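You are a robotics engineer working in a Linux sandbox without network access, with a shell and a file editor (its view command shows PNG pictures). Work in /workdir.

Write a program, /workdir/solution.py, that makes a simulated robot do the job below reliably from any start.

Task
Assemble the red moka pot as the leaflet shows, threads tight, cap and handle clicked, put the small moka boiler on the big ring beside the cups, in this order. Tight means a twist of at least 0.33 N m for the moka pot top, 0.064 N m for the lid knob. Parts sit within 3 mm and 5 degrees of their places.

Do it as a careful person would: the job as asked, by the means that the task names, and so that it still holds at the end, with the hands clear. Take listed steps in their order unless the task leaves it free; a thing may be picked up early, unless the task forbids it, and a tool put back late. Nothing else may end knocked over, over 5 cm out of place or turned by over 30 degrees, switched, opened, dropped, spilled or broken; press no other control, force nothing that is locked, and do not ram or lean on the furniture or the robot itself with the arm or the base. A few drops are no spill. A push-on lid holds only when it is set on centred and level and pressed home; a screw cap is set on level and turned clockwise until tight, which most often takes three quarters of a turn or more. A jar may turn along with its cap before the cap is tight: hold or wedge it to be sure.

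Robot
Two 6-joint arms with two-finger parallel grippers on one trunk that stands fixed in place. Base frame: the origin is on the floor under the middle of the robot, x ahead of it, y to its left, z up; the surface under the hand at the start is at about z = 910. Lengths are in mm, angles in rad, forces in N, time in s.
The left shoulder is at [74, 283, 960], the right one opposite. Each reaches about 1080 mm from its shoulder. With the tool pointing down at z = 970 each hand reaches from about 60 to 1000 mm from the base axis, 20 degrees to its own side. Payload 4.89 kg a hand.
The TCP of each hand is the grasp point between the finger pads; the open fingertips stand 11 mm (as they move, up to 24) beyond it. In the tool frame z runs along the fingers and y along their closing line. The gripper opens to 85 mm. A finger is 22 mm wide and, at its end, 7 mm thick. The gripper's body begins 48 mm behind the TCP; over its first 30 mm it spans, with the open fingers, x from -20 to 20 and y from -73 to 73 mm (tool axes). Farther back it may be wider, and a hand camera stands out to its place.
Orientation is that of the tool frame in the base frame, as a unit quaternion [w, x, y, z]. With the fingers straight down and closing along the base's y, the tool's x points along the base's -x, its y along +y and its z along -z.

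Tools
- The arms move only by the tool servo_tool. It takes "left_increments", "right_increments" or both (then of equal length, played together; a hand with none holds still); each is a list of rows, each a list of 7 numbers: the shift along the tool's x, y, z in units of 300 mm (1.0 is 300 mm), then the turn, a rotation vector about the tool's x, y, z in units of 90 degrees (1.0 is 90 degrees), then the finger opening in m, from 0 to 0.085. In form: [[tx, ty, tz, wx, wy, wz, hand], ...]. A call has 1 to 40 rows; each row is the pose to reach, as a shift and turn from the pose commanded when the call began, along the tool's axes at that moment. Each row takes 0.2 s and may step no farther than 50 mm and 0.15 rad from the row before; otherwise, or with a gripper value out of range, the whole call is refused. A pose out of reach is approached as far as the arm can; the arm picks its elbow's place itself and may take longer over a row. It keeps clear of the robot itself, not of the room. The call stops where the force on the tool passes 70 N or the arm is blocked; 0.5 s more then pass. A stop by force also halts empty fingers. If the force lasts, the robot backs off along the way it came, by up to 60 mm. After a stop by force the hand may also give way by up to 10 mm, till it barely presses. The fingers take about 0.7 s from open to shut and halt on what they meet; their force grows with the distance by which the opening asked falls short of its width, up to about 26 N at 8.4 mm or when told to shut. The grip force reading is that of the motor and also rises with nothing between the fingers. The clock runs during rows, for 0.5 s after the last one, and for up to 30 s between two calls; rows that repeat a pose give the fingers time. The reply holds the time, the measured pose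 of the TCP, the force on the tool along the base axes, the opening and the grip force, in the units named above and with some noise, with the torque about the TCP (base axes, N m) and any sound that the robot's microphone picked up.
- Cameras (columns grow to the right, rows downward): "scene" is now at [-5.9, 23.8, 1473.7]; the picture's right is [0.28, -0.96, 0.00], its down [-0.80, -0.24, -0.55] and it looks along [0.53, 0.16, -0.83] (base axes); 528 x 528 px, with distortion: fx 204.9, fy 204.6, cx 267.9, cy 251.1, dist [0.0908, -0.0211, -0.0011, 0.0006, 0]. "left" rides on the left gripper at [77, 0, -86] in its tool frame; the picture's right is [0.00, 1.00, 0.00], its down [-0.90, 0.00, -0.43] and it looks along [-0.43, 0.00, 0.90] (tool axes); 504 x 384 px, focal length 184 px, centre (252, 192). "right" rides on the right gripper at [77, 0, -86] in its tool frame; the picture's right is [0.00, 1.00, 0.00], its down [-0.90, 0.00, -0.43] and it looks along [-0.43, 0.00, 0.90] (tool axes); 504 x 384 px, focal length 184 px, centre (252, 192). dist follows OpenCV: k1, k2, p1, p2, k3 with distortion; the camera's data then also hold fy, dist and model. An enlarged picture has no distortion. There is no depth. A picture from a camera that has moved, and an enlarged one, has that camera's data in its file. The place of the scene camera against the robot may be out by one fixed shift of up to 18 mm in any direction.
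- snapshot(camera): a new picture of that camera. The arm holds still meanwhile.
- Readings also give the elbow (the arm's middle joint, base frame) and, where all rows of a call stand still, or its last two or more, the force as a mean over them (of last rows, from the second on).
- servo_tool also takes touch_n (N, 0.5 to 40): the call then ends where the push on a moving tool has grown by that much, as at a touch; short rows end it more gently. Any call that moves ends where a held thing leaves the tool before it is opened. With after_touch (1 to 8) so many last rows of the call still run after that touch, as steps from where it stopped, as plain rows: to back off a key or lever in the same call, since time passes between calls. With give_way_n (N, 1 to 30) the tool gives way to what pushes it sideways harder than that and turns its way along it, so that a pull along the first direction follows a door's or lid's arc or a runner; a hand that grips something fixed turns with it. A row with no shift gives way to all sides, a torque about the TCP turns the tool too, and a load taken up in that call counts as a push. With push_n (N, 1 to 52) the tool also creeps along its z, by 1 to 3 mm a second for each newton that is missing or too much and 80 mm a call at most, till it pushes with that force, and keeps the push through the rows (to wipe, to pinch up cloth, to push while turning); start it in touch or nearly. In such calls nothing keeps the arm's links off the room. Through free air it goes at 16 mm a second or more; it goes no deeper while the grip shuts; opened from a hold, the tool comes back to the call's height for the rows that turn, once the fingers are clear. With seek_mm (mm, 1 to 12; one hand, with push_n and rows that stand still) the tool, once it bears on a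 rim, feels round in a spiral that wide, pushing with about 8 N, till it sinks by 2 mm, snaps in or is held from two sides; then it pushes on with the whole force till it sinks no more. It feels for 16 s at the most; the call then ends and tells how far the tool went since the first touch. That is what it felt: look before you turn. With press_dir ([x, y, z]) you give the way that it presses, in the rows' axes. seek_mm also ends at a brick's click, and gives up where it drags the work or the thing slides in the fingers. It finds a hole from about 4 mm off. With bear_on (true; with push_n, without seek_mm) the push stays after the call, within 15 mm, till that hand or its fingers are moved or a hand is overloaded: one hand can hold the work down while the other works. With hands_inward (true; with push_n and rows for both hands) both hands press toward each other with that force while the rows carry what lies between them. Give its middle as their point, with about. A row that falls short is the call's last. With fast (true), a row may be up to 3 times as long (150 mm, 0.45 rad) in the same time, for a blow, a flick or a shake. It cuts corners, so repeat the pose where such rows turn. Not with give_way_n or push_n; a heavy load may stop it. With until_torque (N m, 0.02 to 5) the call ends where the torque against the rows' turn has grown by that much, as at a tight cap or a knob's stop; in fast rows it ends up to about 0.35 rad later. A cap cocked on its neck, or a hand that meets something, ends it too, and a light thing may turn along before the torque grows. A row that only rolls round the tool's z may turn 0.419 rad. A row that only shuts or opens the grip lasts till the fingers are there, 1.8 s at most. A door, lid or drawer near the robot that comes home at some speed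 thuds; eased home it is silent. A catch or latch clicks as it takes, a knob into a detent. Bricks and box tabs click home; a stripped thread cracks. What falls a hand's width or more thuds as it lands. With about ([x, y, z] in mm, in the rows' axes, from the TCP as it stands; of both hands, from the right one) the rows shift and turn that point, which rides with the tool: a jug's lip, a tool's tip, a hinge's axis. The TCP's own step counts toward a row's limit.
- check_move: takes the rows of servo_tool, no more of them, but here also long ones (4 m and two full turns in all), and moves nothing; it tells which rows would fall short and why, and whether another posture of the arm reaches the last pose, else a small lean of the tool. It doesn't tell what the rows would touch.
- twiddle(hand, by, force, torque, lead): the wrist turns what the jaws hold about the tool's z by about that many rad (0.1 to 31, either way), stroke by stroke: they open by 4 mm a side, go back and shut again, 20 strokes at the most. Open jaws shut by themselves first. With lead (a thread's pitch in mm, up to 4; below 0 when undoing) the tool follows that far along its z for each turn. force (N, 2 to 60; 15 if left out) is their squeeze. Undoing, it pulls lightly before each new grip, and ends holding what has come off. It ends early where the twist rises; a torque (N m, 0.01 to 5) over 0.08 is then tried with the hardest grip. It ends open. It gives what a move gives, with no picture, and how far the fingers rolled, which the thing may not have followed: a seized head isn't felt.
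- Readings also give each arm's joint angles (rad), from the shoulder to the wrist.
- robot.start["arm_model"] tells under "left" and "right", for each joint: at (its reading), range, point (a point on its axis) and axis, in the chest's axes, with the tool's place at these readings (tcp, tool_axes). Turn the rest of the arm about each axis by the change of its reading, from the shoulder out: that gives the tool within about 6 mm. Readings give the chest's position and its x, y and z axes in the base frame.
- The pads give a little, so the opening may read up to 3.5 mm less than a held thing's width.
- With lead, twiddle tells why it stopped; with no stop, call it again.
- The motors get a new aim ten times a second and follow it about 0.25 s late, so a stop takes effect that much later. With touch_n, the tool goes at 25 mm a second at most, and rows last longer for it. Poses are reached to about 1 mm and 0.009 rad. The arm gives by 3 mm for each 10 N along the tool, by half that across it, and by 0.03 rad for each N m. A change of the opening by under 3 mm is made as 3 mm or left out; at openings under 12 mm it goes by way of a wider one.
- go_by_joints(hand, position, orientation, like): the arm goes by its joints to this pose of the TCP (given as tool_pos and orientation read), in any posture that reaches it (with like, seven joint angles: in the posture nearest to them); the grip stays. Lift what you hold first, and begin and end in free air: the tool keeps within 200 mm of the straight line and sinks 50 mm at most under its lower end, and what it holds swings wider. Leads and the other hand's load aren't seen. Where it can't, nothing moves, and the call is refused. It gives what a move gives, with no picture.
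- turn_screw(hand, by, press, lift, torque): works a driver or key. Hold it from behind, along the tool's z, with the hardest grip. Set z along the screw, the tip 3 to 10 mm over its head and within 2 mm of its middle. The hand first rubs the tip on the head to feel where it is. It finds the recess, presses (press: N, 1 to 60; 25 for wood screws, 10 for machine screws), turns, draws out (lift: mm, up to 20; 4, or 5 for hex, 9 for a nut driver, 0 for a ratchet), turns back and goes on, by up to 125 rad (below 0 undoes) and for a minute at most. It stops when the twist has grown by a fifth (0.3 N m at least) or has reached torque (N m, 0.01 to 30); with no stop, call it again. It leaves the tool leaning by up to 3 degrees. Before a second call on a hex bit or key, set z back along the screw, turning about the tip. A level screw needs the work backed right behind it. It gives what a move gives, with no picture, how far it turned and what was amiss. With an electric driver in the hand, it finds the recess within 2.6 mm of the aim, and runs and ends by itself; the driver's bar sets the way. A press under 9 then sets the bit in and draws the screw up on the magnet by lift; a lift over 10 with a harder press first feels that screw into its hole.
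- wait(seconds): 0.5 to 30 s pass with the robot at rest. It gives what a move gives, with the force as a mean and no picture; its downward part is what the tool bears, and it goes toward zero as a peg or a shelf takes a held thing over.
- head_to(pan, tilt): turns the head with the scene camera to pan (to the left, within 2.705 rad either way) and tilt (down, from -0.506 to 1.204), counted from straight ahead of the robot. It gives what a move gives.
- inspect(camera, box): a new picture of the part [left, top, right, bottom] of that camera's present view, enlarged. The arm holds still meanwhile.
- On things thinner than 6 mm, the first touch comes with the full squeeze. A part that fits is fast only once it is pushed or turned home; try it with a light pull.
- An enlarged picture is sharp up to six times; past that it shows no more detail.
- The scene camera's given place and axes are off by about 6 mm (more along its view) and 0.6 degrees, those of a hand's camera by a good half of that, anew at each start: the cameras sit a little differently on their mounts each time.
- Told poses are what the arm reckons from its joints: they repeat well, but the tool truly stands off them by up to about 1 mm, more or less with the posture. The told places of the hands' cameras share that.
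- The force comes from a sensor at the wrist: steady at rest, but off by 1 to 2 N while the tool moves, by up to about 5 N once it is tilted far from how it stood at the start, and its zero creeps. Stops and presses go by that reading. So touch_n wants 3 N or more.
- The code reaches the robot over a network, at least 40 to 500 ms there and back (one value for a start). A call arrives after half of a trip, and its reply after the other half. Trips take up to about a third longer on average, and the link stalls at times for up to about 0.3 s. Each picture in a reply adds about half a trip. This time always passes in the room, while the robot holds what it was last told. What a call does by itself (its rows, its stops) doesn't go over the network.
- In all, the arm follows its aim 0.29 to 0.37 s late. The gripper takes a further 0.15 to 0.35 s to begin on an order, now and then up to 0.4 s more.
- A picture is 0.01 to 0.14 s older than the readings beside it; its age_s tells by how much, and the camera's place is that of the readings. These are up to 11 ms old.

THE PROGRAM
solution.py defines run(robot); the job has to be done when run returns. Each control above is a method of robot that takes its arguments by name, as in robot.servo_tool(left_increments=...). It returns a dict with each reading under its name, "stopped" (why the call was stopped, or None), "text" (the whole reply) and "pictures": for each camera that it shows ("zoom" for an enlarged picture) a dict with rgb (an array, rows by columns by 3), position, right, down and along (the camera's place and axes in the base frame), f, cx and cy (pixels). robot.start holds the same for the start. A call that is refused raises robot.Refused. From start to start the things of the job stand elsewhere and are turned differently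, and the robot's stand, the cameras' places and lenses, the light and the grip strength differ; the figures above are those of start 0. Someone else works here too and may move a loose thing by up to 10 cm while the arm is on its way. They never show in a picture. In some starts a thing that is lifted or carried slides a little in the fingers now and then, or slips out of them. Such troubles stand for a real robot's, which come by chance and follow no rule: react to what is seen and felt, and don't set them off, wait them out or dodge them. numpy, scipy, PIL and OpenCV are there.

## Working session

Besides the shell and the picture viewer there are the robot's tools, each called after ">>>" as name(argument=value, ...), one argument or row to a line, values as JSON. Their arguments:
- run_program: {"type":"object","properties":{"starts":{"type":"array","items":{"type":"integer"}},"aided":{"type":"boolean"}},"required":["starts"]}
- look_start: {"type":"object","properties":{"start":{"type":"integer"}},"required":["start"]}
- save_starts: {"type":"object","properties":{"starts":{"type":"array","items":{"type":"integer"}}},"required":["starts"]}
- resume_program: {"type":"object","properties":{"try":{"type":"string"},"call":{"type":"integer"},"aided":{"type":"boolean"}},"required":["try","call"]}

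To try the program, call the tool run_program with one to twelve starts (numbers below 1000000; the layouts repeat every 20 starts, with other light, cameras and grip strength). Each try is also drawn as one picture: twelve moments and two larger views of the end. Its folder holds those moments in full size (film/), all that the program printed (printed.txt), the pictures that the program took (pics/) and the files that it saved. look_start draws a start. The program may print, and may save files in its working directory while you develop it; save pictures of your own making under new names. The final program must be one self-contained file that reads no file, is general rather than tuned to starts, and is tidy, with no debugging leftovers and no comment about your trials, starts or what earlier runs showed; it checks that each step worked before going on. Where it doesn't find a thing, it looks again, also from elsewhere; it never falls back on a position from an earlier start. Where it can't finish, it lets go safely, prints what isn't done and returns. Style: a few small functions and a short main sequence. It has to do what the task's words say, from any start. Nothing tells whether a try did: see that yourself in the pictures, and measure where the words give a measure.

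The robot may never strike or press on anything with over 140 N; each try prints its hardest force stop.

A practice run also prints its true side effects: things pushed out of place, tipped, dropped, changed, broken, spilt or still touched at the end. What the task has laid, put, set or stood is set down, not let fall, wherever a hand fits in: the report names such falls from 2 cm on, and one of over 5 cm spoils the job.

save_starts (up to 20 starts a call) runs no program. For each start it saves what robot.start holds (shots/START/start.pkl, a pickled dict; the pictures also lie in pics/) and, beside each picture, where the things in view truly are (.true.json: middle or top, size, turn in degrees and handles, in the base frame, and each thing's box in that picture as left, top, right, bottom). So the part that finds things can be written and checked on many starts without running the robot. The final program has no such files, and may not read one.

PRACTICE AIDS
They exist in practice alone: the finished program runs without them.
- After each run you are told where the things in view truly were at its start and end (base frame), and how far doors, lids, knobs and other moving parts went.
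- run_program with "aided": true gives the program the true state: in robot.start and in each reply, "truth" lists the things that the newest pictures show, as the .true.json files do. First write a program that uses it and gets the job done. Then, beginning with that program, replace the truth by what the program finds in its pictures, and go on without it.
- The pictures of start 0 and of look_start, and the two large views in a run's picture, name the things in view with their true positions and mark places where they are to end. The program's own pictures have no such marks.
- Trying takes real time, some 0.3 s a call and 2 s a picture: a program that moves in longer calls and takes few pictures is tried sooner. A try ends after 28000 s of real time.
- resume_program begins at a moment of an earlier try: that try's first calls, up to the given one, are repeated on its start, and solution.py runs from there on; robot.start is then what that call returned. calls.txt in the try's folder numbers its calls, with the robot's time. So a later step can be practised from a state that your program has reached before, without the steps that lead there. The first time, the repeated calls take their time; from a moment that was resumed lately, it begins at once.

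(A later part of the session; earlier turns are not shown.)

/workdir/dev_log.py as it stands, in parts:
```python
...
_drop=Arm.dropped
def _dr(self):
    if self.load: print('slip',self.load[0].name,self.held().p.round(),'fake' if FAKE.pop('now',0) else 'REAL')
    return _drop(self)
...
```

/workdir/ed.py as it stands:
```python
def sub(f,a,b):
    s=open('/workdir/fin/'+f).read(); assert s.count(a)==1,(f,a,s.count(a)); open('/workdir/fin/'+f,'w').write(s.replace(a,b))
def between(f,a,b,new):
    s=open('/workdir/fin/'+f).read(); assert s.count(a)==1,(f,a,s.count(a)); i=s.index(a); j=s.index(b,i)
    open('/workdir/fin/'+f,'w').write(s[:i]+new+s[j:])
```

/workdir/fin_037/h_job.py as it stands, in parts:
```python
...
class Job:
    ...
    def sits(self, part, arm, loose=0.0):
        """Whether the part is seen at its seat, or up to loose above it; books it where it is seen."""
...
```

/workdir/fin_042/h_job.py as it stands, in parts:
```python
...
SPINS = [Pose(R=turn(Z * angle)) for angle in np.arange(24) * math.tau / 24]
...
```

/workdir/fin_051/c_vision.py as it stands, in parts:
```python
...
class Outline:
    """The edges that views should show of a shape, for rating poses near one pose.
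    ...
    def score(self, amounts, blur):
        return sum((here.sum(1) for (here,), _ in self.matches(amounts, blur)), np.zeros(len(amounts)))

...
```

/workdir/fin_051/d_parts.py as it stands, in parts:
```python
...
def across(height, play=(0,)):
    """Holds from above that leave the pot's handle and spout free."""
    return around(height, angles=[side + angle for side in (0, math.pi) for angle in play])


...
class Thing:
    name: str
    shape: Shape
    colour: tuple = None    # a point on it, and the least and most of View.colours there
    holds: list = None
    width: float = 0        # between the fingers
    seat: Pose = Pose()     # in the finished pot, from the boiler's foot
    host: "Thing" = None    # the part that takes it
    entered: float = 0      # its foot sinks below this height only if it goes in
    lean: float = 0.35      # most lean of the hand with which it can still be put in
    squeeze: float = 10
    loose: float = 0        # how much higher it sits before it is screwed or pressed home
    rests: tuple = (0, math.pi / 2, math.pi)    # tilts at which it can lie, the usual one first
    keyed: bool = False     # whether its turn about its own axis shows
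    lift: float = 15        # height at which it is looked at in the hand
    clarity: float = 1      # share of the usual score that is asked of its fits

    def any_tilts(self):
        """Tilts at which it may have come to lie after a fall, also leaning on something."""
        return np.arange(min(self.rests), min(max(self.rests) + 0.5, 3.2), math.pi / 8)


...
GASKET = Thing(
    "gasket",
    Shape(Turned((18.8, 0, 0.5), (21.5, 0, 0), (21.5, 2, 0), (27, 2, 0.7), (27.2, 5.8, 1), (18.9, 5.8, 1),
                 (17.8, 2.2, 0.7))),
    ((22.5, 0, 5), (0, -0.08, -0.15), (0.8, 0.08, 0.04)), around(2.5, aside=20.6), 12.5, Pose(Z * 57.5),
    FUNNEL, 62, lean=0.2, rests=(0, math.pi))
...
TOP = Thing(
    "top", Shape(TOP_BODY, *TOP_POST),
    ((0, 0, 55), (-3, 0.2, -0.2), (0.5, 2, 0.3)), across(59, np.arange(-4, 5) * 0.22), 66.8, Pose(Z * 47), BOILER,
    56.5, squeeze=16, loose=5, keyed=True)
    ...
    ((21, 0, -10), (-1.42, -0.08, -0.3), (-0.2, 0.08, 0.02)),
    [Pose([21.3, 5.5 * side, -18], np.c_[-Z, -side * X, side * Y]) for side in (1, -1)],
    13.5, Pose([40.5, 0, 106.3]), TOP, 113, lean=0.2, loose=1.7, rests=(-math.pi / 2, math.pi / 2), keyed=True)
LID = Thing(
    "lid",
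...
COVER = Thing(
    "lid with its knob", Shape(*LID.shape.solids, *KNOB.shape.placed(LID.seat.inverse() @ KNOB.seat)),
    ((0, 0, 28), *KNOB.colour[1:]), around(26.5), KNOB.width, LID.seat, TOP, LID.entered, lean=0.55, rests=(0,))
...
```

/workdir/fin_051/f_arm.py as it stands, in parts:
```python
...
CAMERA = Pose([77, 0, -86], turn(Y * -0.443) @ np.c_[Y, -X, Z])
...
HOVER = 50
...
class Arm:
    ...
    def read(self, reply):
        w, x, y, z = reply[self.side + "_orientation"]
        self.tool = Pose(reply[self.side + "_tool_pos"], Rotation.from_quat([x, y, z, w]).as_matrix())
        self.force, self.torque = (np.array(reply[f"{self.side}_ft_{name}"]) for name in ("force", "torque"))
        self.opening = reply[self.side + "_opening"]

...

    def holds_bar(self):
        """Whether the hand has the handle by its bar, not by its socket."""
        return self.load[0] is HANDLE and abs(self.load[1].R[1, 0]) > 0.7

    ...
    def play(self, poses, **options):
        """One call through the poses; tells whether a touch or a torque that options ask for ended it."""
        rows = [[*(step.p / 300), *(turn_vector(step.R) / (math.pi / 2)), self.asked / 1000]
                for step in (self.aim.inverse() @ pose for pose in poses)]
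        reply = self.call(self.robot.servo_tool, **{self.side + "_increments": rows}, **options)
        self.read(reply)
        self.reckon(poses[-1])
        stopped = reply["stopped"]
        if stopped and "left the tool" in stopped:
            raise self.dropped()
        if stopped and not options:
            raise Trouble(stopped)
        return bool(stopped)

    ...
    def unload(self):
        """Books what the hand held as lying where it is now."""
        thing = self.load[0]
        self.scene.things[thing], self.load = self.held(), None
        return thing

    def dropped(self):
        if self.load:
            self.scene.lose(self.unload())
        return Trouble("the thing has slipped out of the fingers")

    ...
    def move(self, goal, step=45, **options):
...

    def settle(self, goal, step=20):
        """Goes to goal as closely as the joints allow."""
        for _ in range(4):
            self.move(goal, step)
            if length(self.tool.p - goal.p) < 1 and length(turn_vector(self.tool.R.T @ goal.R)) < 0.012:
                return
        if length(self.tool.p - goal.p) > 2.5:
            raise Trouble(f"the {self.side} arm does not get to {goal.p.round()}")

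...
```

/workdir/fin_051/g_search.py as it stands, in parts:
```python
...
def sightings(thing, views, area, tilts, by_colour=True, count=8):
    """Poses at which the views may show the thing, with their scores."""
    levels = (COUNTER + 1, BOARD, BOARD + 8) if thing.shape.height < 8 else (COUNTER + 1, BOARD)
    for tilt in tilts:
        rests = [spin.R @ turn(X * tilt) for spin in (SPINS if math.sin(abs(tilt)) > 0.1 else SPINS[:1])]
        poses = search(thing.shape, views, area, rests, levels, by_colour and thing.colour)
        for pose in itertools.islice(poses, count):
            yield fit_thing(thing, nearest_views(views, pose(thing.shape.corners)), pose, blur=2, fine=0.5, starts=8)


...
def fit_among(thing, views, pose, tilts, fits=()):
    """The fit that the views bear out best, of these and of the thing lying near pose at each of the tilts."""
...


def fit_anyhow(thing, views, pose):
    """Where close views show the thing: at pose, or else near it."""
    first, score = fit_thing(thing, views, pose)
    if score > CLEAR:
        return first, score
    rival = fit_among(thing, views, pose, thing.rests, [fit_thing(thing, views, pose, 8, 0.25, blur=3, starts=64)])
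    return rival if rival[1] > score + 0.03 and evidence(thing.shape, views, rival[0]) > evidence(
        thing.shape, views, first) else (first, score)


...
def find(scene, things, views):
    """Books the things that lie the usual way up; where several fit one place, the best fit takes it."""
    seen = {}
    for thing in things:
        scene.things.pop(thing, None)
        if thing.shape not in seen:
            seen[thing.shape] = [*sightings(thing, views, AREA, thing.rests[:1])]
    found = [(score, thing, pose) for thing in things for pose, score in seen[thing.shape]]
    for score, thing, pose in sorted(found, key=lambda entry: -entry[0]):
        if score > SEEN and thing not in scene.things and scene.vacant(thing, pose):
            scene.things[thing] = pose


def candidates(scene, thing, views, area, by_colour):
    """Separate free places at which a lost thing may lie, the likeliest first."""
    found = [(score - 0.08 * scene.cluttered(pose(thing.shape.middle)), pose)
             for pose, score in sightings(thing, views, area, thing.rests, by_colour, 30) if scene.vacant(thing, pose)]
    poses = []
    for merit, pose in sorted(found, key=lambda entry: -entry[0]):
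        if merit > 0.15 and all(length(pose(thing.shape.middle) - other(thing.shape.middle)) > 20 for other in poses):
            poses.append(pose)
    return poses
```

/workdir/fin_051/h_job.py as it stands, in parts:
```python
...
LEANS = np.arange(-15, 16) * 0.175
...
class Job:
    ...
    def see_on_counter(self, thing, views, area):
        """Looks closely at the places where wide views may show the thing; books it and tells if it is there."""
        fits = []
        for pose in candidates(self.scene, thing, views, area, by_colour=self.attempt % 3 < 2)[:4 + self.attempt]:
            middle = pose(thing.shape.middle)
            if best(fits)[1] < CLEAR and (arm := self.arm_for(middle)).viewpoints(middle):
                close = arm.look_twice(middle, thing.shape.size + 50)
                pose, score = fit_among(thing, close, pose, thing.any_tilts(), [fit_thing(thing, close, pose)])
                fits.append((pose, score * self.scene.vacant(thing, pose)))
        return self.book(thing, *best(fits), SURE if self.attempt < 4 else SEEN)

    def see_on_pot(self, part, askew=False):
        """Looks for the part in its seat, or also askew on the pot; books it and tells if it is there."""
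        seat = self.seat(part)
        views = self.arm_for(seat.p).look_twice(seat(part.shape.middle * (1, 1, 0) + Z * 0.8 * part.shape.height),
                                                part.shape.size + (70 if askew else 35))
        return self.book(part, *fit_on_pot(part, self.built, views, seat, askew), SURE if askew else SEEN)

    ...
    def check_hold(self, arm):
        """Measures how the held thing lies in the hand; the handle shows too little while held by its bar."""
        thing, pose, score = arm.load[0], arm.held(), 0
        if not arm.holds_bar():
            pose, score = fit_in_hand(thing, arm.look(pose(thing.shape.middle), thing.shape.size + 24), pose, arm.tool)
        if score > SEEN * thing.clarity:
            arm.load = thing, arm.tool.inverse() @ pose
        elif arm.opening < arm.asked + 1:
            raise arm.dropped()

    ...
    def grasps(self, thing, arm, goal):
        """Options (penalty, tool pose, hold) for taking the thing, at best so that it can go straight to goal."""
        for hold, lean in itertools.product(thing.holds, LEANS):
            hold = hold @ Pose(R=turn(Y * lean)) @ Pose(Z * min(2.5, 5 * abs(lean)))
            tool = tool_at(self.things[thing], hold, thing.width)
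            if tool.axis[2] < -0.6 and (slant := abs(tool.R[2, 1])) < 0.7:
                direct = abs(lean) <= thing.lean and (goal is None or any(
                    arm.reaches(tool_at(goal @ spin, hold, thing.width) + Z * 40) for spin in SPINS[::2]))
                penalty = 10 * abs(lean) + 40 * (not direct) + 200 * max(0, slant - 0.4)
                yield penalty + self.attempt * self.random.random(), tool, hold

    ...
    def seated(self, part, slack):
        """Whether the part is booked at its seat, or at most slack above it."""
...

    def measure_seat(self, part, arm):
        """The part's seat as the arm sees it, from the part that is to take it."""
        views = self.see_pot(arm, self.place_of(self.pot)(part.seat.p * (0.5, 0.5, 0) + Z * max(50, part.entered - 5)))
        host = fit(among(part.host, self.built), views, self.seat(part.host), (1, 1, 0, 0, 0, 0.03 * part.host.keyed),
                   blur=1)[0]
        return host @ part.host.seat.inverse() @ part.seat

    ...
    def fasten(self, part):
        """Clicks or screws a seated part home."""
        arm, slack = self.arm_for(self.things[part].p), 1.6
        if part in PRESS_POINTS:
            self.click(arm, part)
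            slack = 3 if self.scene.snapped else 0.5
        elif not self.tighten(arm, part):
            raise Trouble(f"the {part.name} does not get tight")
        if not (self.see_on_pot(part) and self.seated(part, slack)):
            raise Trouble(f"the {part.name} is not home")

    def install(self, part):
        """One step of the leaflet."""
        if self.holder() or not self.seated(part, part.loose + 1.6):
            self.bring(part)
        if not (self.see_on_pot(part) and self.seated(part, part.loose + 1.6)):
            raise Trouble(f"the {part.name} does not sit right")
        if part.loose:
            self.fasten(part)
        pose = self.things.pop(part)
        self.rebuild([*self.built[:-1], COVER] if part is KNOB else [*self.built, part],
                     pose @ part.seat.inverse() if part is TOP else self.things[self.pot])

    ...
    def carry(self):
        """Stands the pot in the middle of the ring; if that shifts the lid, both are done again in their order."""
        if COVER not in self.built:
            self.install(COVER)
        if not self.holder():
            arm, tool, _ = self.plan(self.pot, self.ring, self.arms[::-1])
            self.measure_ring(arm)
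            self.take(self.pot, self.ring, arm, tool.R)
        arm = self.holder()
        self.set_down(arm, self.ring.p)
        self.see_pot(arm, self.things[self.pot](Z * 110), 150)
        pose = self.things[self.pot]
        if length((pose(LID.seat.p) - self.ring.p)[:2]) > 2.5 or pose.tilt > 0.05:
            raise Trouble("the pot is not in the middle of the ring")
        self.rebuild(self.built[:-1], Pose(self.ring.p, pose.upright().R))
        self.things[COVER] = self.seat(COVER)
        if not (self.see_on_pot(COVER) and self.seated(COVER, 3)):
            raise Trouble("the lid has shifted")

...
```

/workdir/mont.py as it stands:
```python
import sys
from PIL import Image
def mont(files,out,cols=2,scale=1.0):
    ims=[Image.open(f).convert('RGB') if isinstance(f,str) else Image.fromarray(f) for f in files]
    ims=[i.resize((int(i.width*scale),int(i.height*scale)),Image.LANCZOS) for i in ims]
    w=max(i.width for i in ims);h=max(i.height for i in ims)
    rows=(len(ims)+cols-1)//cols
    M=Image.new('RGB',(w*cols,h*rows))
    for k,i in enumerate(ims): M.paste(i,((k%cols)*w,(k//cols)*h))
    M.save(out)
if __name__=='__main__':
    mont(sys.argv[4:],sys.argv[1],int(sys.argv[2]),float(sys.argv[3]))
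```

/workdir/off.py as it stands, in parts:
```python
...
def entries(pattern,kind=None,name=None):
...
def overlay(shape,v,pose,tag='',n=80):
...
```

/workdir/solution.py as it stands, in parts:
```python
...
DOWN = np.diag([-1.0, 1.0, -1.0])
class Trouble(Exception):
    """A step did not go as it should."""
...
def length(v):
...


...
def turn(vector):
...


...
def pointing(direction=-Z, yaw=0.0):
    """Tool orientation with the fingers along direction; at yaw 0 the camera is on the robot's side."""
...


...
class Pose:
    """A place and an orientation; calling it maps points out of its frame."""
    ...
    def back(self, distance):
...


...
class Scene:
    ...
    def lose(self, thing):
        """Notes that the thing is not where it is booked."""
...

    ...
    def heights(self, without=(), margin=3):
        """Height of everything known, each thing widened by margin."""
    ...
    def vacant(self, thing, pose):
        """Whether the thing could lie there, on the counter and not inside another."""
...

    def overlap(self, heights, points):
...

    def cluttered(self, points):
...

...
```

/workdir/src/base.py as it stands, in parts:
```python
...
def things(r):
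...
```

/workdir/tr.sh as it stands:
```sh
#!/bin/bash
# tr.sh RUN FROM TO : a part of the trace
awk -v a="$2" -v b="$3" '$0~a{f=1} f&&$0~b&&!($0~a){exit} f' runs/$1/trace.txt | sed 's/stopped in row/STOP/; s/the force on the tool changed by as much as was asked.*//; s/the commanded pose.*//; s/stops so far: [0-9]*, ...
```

```bash
cd /workdir && sed -n '/^20[5-9] /p;/^21[0-1] /p' runs/052_start152/trace.txt | cut -c1-150; W=160 ./tr.sh 052_start152 '> install gasket' '> install filter' | grep -v -e genexpr -e inspect | sed 's/ T \[[^]]*\]//' | grep -e '#' -e STOP | grep -v -e 'fit_anyhow pot' -e measure_seat -e '> install' -e fit_on_pot -e '> see' -e '> look' | uniq -w 30 | tail -22; cat > t_v.py <<'E'
exec(open('/workdir/off.py').read())
es=[e for e in entries('052_start152',kind='locate',name='gasket')]
ims=[]
for e in es[1:]:
    v=e['V'][-1]; s=Outline(GASKET.shape,[v],e['pose']).score(np.zeros((1,3)),.5)[0]
    ims.append(cv2.resize(overlay(GASKET.shape,v,e['pose'],f"{e['score']:.2f} {s:.2f}"),None,fx=.66,fy=.66))
ims=ims[:6]+[ims[0]*0]*(6-len(ims))
Image.fromarray(np.vstack([np.hstack(ims[:3]),np.hstack(ims[3:])])).save('pics/v.png')
E
python3 t_v.py; grep -h "left the tool" runs/0[45]*/trace.txt | sed 's/.* g \([0-9.]* [0-9.]*\) .*/\1/' | tr '\n' ';'
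```

```text
205 333.2 l 1 touch_n=4 [483.6, 73.9, 1006.1] F [-0.6, 0.3, -0.1] T [-0.05, -0.08, 0.01] g 10.5 19.9 J6 0.445 
206 334.3 l 2  [483.6, 73.9, 1006.0] F [-0.5, 0.5, 0.2] T [-0.08, -0.08, 0.01] g 10.5 19.9 J6 0.445 
207 336.8 l 9 touch_n=4 [483.7, 74.8, 992.8] F [0.4, -0.1, 1.2] T [-0.02, 0.02, 0.03] g 10.5 19.4 J6 0.443 stopped in row 9 (left hand): the force on 
208 338.6 l 1  [483.7, 74.6, 992.8] F [-0.9, 0.7, 0.5] T [-0.12, -0.13, 0.0] g 17.8 0.1 J6 0.447 
209 339.9 l 3  [483.3, 74.6, 1012.8] F [-0.2, 0.0, -0.9] T [0.0, -0.03, -0.01] g 17.8 0.2 J6 0.447 
210 341.5 l 4  [540.5, 131.0, 1057.8] F [-0.7, 0.1, -0.7] T [-0.03, -0.09, 0.0] g 17.8 0.1 J6 0.3 
211 inspect left 73
  # fit_anyhow gasket 0.65 at [542.1  73.7 915.4] d [ 0.3  0.4 -0.7] rot [-0.2  0.2 -0. ] tilt 17.8 yaw -1 true [542.0, 73.0] foot 916.0 tilt 18 yaw -87.0
  # locate gasket 0.46 at [542.1  73.7 915.5] d [ 0. -0.  0.] rot [-0.  -0.1 -0. ] tilt 17.9 yaw -1 true [542.0, 73.0] foot 916.0 tilt 18 yaw -87.0
##  Trouble: the gasket is not where it was seen
  # candidates gasket [(array([542.,  73., 916.]), 18)] true [542.0, 73.0] foot 916.0 tilt 18 yaw -87.0 took 2
  # see_on_counter gasket 0.60 at [541.7  73.3 915.8] d [-0.   0.1 -0.3] rot [0.  0.6 0.1] tilt 17.9 yaw -1 true [542.0, 73.0] foot 916.0 tilt 18 yaw -87.0
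  # > take gasket  left  real 957 cpu 111
  # fit_anyhow gasket 0.63 at [542.   73.7 915.7] d [ 0.4  0.4 -0.1] rot [-0.1  0.  -0. ] tilt 17.9 yaw -60 true [542.0, 73.0] foot 916.0 tilt 18 yaw -87.0
  # locate gasket 0.61 at [542.   73.7 915.7] d [ 0. -0. -0.] rot [-0.   0.2  0. ] tilt 17.7 yaw -60 true [542.0, 73.0] foot 916.0 tilt 18 yaw -87.0
  # check_hold gasket 0.50 at [541.5  74.6 931.2] d [ 0.1 -0.9 -0.3] rot [ 0.9 -0.   0. ] tilt 18.0 yaw -60 true [541.0, 74.0] foot 932.0 tilt 18 yaw -87.0
  # > put_in left gasket  real 983 cpu 112
  # check_hold gasket 0.68 at [ 482.    50.7 1000.5] d [1.  0.1 0.3] rot [-0.2  0.4  0.1] tilt 0.5 yaw 105 true [483.0, 51.0] foot 1001.0 tilt 1 yaw 76.0
384 567.1 l 9 touch_n=4 [483.5, 71.3, 994.3] F [-0.3, 1.4, 0.5] g 10.8 23.9 J6 0.449 STOP 8 (left hand): 
  # release gasket foot [483.2  50.1 968.4] tilt 0.1
##  Trouble: the gasket does not sit right
  # > take gasket  left  real 1018 cpu 113
  # fit_anyhow gasket 0.59 at [483.1  49.2 968.1] d [ 0. -0.  0.] rot [-0.1 -0.  -0. ] tilt 3.2 yaw -0 true [484.0, 49.0] foot 969.0 tilt 3 yaw 76.0
  # locate gasket 0.59 at [483.   49.1 968.1] d [-0.  -0.1  0. ] rot [ 0.  -0.1 -0. ] tilt 3.3 yaw -0 true [484.0, 49.0] foot 969.0 tilt 3 yaw 76.0
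  # check_hold gasket 0.69 at [481.9  48.2 983. ] d [ 1.4 -0.7 -0.5] rot [ 0.4  1.3 -0. ] tilt 1.9 yaw 0 true [483.0, 48.0] foot 984.0 tilt 2 yaw 73.0
  # > put_in left gasket  real 1050 cpu 115
  # check_hold gasket 0.65 at [ 479.2   48.2 1001.5] d [0.1 0.1 0. ] rot [-0.   0.2  0. ] tilt 0.4 yaw -0 true [480.0, 48.0] foot 1002.0 tilt 0 yaw 73.0
415 611.0 l 9 touch_n=4 [480.0, 69.8, 993.0] F [0.7, 0.7, 0.6] g 11.2 23.1 J6 0.45 STOP 9 (left hand): 
  # release gasket foot [479.6  48.7 966.8] tilt 0.2
50.4 0.0;44.3 0.1;14.0 0.1;42.9 0.0;41.9 0.0;44.3 0.1;2.7 0.0;36.8 3.6;36.8 0.0;34.0 0.2;2.1 0.1;3.8 0.1;14.0 0.1;4.3 0.0;36.4 3.1;51.1 0.1;
```

View /workdir/pics/v.png

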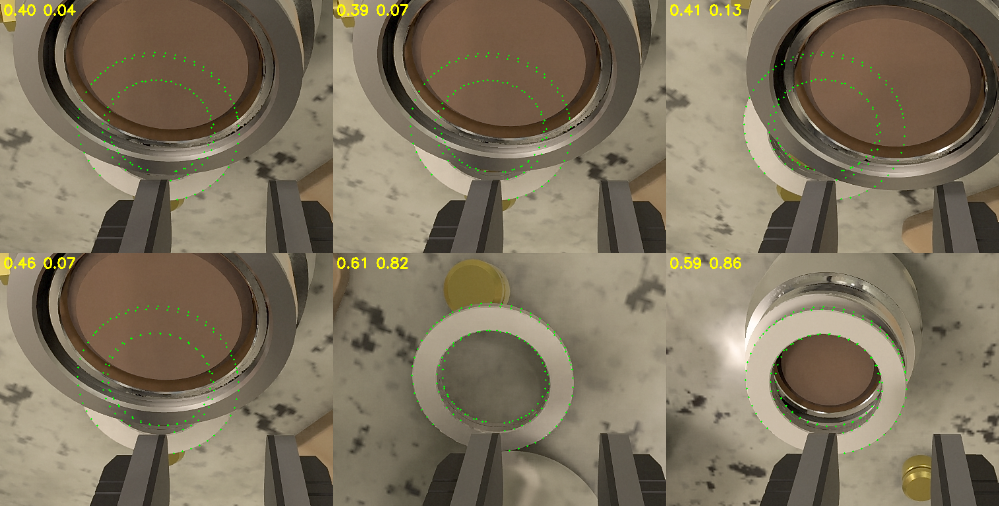

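```bash
cd /workdir && for f in runs/04[57]*/trace.txt runs/052*/trace.txt; do awk -v r=${f:9:8} '/put_in.* gasket/{c=1} c&&/stopped in row/{match($0,/ g [0-9.]+ [0-9.]+/); g=substr($0,RSTART,RLENGTH)} c&&/release gasket/{z=$NF; getline; match($0,/F .* g [0-9.]+ [0-9.]+/); o=substr($0,RSTART,RLENGTH); sub(/ T \[[^]]*\]/,"",o)} c&&/fit_on_pot gasket/{match($0,/ d \[[^]]*\]/); print r,g,o,substr($0,RSTART,RLENGTH); exit}' $f; done
```

```text
start100  g 11.5 32.8 F [-0.2, 0.1, 0.3] g 18.5 0.1  d [-0.1  0.4 -0.2]
start101  g 11.5 33.8 F [-0.6, 0.3, 0.0] g 18.2 0.1  d [ 0.4 -0.3  0.3]
start102  g 11.5 34.2 F [0.0, 0.0, 0.3] g 18.2 0.1  d [-0.2  0.1 -0.2]
start103  g 11.5 27.5 F [0.8, 0.1, -0.6] g 18.3 0.0  d [ 0.1 -0.3 -0.1]
start104  g 11.2 24.2 F [0.8, -0.1, 1.0] g 18.4 0.0  d [-0.3 -0.   0.3]
start105  g 11.2 26.5 F [0.2, -0.2, 0.1] g 18.0 0.1  d [-0.6 -0.5 -0.4]
start106  g 11.1 35.4 F [0.2, -0.3, 0.4] g 18.3 0.1  d [-1.  -0.   0.7]
start107  g 11.6 30.9 F [-0.6, 0.3, 0.0] g 18.4 0.0  d [-0.  -0.1 -0.3]
start108  g 11.3 32.3 F [0.3, 0.7, -0.1] g 18.3 0.1  d [ 0.2 -0.8 -0.2]
start109  g 11.5 27.1 F [-1.1, 0.0, 0.0] g 18.5 0.0  d [-0.  -0.8  0. ]
start110  g 11.6 27.5 F [0.3, 0.1, 0.2] g 18.4 0.0  d [-0.5  0.1  0.2]
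start111  g 11.2 33.2 F [-0.7, 0.4, 0.5] g 18.3 0.1  d [ 0.9 -0.5 -0. ]
start112  g 10.9 20.2 F [0.5, 0.2, 0.3] g 18.5 0.1  d [-0.3 -0.3 -0. ]
start113  g 11.5 32.0 F [0.2, -0.1, 0.4] g 18.4 0.0  d [-0.2 -0.6 -0.1]
start114  g 11.2 28.3 F [-0.2, -0.2, 0.0] g 18.5 0.0  d [-0.   0.2  0.2]
start115  g 11.6 28.4 F [0.6, 0.0, 0.4] g 18.4 0.0  d [-1.   0.6 -0.3]
start116  g 11.3 30.3 F [-0.1, 0.8, 0.3] g 18.3 0.0  d [ 0.3 -0.6 -0.2]
start117  g 11.3 25.5 F [-0.6, 1.1, 0.2] g 18.4 0.0  d [-0.2 -1.1  0.1]
start118  g 11.7 29.1 F [-0.1, -0.2, 0.3] g 18.3 0.0  d [ 0.3  0.2 -0.3]
start124  g 11.2 22.5 F [0.6, 0.2, -0.8] g 18.4 0.1  d [-0.1 -0.7  0.3]
start125  g 11.1 30.1 F [-0.3, -0.1, 0.2] g 18.5 0.0  d [-0.4 -0.4  0. ]
start129  g 11.7 26.1 F [0.3, -0.5, 0.0] g 18.3 0.1  d [-0.4 -0.3 -0. ]
start136  g 11.2 28.5 F [0.4, 0.0, 0.1] g 18.4 0.0  d [ 0.5 -0.5  0.2]
start140  g 11.2 26.3 F [0.4, 0.6, 0.3] g 18.4 0.1  d [-0.2 -0.2 -0.1]
start141  g 2.1 0.1   d [-0.1 -0.5 -4.7]
start142  g 11.6 28.6 F [-0.2, 0.1, 0.1] g 18.4 0.0  d [-0.4 -0.3  0. ]
start143  g 11.5 28.5 F [0.2, 0.0, 0.3] g 18.5 0.1  d [-0.4 -0.1  0.2]
start144  g 11.2 27.0 F [0.0, -0.6, 0.2] g 18.4 0.0  d [0.3 0.2 0.3]
start145  g 11.2 22.0 F [0.0, 0.7, 0.5] g 18.2 0.1  d [-0.5  0.8  0. ]
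start152  g 10.5 19.4 F [-0.9, 0.7, 0.5] g 17.8 0.1  d [-0.5 -2.5 -3.7]
start153  g 11.5 28.1 F [-0.6, -0.3, 0.7] g 18.4 0.0  d [-1.   0.2  0.2]
start154  g 11.6 24.0 F [-0.7, -0.3, 0.6] g 18.5 0.0  d [ 0.3 -0.5  0.1]
start155  g 11.7 29.8 F [-0.2, -0.3, 0.4] g 18.5 0.1  d [ 0.1  0.2 -0.1]
start157  g 11.2 25.7 F [0.3, -0.9, -0.1] g 18.4 0.0  d [ 0.1 -0.2  0.1]
start159  g 11.6 27.2 F [0.3, -1.0, 0.2] g 18.4 0.0  d [ 0.5 -0.1 -0.3]
```

```bash
cd /workdir && grep -B7 -A3 "Trouble: the left arm does not" runs/052_start157/trace.txt | sed 's/ T \[[^]]*\]//' | cut -c1-210; grep -B3 "Trouble: the top is not" runs/052_start157/trace.txt | cut -c1-170; echo; W=160 ./tr.sh 052_start155 'slip coffee' '> install gasket' | grep -v -e genexpr -e inspect | sed 's/ T \[[^]]*\]//' | grep -e '#' | grep -v -e 'fit_anyhow pot' -e measure_seat -e '> install' -e fit_on_pot -e '> see' -e '> look' | uniq -w 30 | head -24
```

```text
92 163.4 l 7  [521.1, 62.3, 996.8] F [0.6, 0.8, 0.4] g 55.2 0.1 J6 -0.791 
93 inspect left 37
  # locate sieve 0.47 at [529.8  78.2 915.3] d [-0.   0.1  0.2] rot [0.8 0.9 0.3] tilt 13.0 yaw -0 true [529.0, 76.0] foot 914.5 tilt 13 yaw 121.0
94 164.8 l 2  [521.8, 62.0, 994.2] F [-4.5, 3.4, 14.2] g 56.8 3.2 J6 -0.796 
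95 165.9 l 2  [522.5, 63.1, 993.4] F [-4.6, 2.8, 22.8] g 57.2 5.3 J6 -0.803 
96 167.0 l 2  [522.7, 63.4, 992.7] F [-6.5, 5.0, 31.0] g 58.0 7.6 J6 -0.81 
97 168.8 l 2  [524.2, 64.5, 976.3] F [0.6, 0.6, -0.1] g 55.2 0.1 J6 -0.782 
##  Trouble: the left arm does not get to [523.  63. 989.]
98 170.5 l 5  [518.7, 54.7, 1019.7] F [0.9, -0.5, -0.2] g 55.2 0.1 J6 -0.761 
  # > install sieve real 393 cpu 57
  # > measure_seat sieve left real 397 cpu 58
  # <genexpr> top 0.06 at [555.7 -14.2 909.9] d [ 0.9 -1.2  1.7] rot [ 0.3 -1.4 -0.2] tilt 11.3 yaw -0 true [493.0, 5.0] foot 909.5 tilt 0 yaw 100.0
  # <genexpr> top 0.13 at [574.  -77.7 947.9] d [ 0.2  0.1 -0.3] rot [0.  0.  0.1] tilt 89.5 yaw -132 true [493.0, 5.0] foot 909.5 tilt 0 yaw 100.0
  # <genexpr> top 0.10 at [551.3 -29.7 988.8] d [1.3 2.2 1.6] rot [-3.4  1.7  0.2] tilt 170.4 yaw -0 true [493.0, 5.0] foot 909.5 tilt 0 yaw 100.0
##  Trouble: the top is not where it was seen

##  slip coffee pad [328. 169. 918.] REAL
##  Trouble: the thing has slipped out of the fingers
  # candidates coffee pad [(array([508., 146., 943.]), 128), (array([508., 101., 945.]), 126), (array([489., 126., 929.]), 50), (array([498., 176., 926.]), 78)]
  # see_on_counter coffee pad 0.02 at [508.4 146.8 942.7] d [0.1 1.2 0.1] rot [0.  0.4 0.4] tilt 127.5 yaw -150 true [561.0, 227.0] foot 994.5 tilt 0 yaw -76.0
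  # candidates coffee pad [] true [476.0, -156.0] foot 1200.5 tilt 0 yaw -76.0 took 4
##  Trouble: the coffee pad is not to be seen
  # candidates coffee pad [(array([273.,  14., 937.]), 96), (array([275.,  84., 926.]), 97), (array([356., 289., 930.]), 82), (array([349., 135., 936.]), 93)] t
  # see_on_counter coffee pad 0.32 at [273.5  13.  937.3] d [ 0.4 -1.3 -0.1] rot [ 0.   0.8 -0.4] tilt 95.0 yaw -90 true [323.0, -64.0] foot 992.5 tilt 0 yaw -7
  # > take coffee pad  left  real 762 cpu 82
  # fit_anyhow coffee pad 0.05 at [263.7  36.3 927.7] d [ 2.6  3.1 -0.6] rot [ 0.5  4.4 -3.9] tilt 87.7 yaw 86 true [487.0, -116.0] foot 909.5 tilt 0 yaw -110.0
##  Trouble: the coffee pad is not where it was seen
  # candidates coffee pad [] true [487.0, -116.0] foot 909.5 tilt 0 yaw -110.0 took 0
  # candidates coffee pad [(array([ 488., -116.,  910.]), 2)] true [487.0, -116.0] foot 909.5 tilt 0 yaw -110.0 took 3
  # see_on_counter coffee pad 0.46 at [ 487.8 -116.5  910.1] d [ 0.3 -0.4  0.2] rot [-1.7  1.4  0. ] tilt 0.2 yaw 0 true [487.0, -116.0] foot 909.5 tilt 0 yaw -
  # > take coffee pad  left  real 893 cpu 89
  # fit_anyhow coffee pad 0.65 at [ 487.8 -115.3  908.7] d [-0.   1.2 -1.5] rot [0.2 0.4 0. ] tilt 0.6 yaw 0 true [487.0, -116.0] foot 909.5 tilt 0 yaw -110.0
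  # locate coffee pad 0.47 at [ 487.7 -115.3  908.7] d [-0. -0.  0.] rot [-0.2  0.2  0. ] tilt 0.6 yaw 0 true [487.0, -116.0] foot 909.5 tilt 0 yaw -110.0
##  Trouble: the coffee pad is not where it was seen
  # candidates coffee pad [(array([ 489., -116.,  909.]), 15)] true [487.0, -116.0] foot 909.5 tilt 0 yaw -110.0 took 1
  # see_on_counter coffee pad 0.57 at [ 487.7 -116.5  910.1] d [-1.  -0.6  0.6] rot [-8.5 12.4  0.1] tilt 0.4 yaw 0 true [487.0, -116.0] foot 909.5 tilt 0 yaw -
  # > take coffee pad  left  real 957 cpu 93
  # fit_anyhow coffee pad 0.69 at [ 487.7 -114.8  909. ] d [-0.   1.7 -1.1] rot [-0.2 -0.3 -0. ] tilt 0.2 yaw -150 true [487.0, -116.0] foot 909.5 tilt 0 yaw -1
  # locate coffee pad 0.48 at [ 487.7 -114.8  909. ] d [-0. -0.  0.] rot [-0.1  0.  -0. ] tilt 0.1 yaw -150 true [487.0, -116.0] foot 909.5 tilt 0 yaw -110.0
##  Trouble: the coffee pad is not where it was seen
```

```bash
cd /workdir && cat > e1.py <<'E'
from ed import *
# rests
sub('d_parts.py','''    keyed: bool = False ''','''    pitches: tuple = ()     # turns about its y axis at which it can lie too
    keyed: bool = False ''')
between('d_parts.py','    def any_tilts(self):','\n\nSTEEL','''    def tilts(self, leaning=False):
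        """Turn vectors at which it can lie, the usual one first; after a fall it may also lean on something."""
        angles = np.arange(min(self.rests), min(max(self.rests) + 0.5, 3.2), math.pi / 8) if leaning else self.rests
        return [*(X * angle for angle in angles), *(Y * angle for angle in self.pitches)]
''')
sub('d_parts.py','''    [Pose([21.3, 5.5 * side, -18], np.c_[-Z, -side * X, side * Y]) for side in (1, -1)],
    13.5, Pose([40.5, 0, 106.3]), TOP, 113, lean=0.2, loose=1.7, rests=(-math.pi / 2, math.pi / 2), keyed=True)
''','''    [*(Pose([21.3, 5.5 * side, -18], np.c_[-Z, -side * X, side * Y]) for side in (1, -1)),
     *(hold + 21.5 * X for hold in across(-12))],
    13.5, Pose([40.5, 0, 106.3]), TOP, 113, lean=0.2, loose=1.7, rests=(-math.pi / 2, math.pi / 2),
    pitches=(math.pi / 2, -1.11), keyed=True)
''')
sub('g_search.py','''[spin.R @ turn(X * tilt) for spin in (SPINS if math.sin(abs(tilt)) > 0.1 else SPINS[:1])]''','''[spin.R @ turn(tilt) for spin in (SPINS if math.sin(length(tilt)) > 0.1 else SPINS[:1])]''')
sub('g_search.py','''fit_among(thing, views, pose, thing.rests, [''','''fit_among(thing, views, pose, thing.tilts(), [''')
sub('g_search.py','''AREA, thing.rests[:1])]''','''AREA, thing.tilts()[:1])]''')
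sub('g_search.py','''    found = [(score - 0.08 * scene.cluttered(pose(thing.shape.middle)), pose)
             for pose, score in sightings(thing, views, area, thing.rests, by_colour, 30) if scene.vacant(thing, pose)]
''','''    found = [(score - 0.08 * scene.cluttered(pose(thing.shape.middle)), pose) for pose, score
             in sightings(thing, views, area, thing.tilts(), by_colour, 30) if scene.vacant(thing, pose)]
''')
sub('h_job.py','thing.any_tilts(), [fit_thing','thing.tilts(True), [fit_thing')
# slips
sub('f_arm.py','''        if stopped and "left the tool" in stopped:
            raise self.dropped()
''','''        if stopped and "left the tool" in stopped:
            if not self.load:
                return False
            raise self.dropped() if self.empty() else Trouble("the thing is loose in the fingers")
''')
sub('f_arm.py','''    def holds_bar(self):''','''    def empty(self):
        """Whether the fingers have closed as far as they were told to."""
        return self.opening < self.asked + 0.7

    def holds_bar(self):''')
sub('f_arm.py','''        if self.load:
            self.scene.lose(self.unload())
''','''        self.scene.lose(self.unload())
''')
sub('h_job.py','elif arm.opening < arm.asked + 1:','elif arm.empty():')
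# settle
sub('f_arm.py','''        """Goes to goal as closely as the joints allow."""
        for _ in range(4):
            self.move(goal, step)
''','''        """Goes to goal as closely as the joints allow, but does not push on against something in the way."""
        free = self.force
        for _ in range(4):
            self.move(goal, step)
            if length(self.force - free) > 12:
                raise Trouble(f"the {self.side} hand meets something")
''')
# second look
sub('h_job.py','''    def see_on_pot(self, part, askew=False):''','''    def see_on_pot(self, part, askew=False, R=DOWN):''')
sub('h_job.py','''                                                part.shape.size + (70 if askew else 35))''','''                                                part.shape.size + (70 if askew else 35), R)''')
sub('h_job.py','''    def measure_seat(self''','''    def sits(self, part, slack):
        """Whether the part is seen in its seat; in doubt, it is looked at from another side too."""
        return any(self.see_on_pot(part, R=pointing(yaw=yaw)) and self.seated(part, slack)
                   for yaw in (0, (-1) ** self.attempt))

    def measure_seat(self''')
sub('h_job.py','if not (self.see_on_pot(part) and self.seated(part, slack)):','if not self.sits(part, slack):')
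sub('h_job.py','if not (self.see_on_pot(part) and self.seated(part, part.loose + 1.6)):','if not self.sits(part, part.loose + 1.6):')
sub('h_job.py','if not (self.see_on_pot(COVER) and self.seated(COVER, 3)):','if not self.sits(COVER, 3):')
# sight
sub('h_job.py','''        for hold, lean in itertools.product(thing.holds, LEANS):
''','''        others, middle = self.scene.heights([thing], 0), self.things[thing](thing.shape.middle)
        for hold, lean in itertools.product(thing.holds, LEANS):
''')
sub('h_job.py','''                penalty = 10 * abs(lean) + 40 * (not direct) + 200 * max(0, slant - 0.4)
''','''                hidden = self.scene.overlap(others, np.linspace(middle, tool.back(HOVER)(CAMERA.p), 30)[3:]) > 0
                penalty = 10 * abs(lean) + 40 * (not direct) + 200 * max(0, slant - 0.4) + 8 * hidden
''')
E
python3 e1.py && rm e1.py && ./mk2.sh && awk 'length>120' solution.py; grep -h "check_hold coffee" -B2 runs/04[57]*/trace.txt runs/052*/trace.txt | grep -o ' g [0-9.]* [0-9.]*' | awk '{print $2}' | sort | uniq -c | tr '\n' ';'; grep -n "^38[5-6] " runs/052_start153/trace.txt | cut -c1-100; sed -i 's/^def _dr(self):/def _dr(self):/' dev_log.py
```

```text
      6 36.0;      3 36.1;     17 36.3;     18 36.4;      9 36.5;      6 36.7;      9 36.8;      2 36.9;      2 37.0;537:385 584.3 r 16  [591.6, -47.5, 1039.3] F [2.2, 1.0, 0.9] T [-0.15, 0.23, 0.18] g 4.3 0.0 J6 -1.0
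540:386 586.0 r 5  [587.5, -75.8, 1073.9] F [3.0, 0.9, 0.6] T [-0.12, 0.31, 0.27] g 4.3 0.0 J6 -1.12
```

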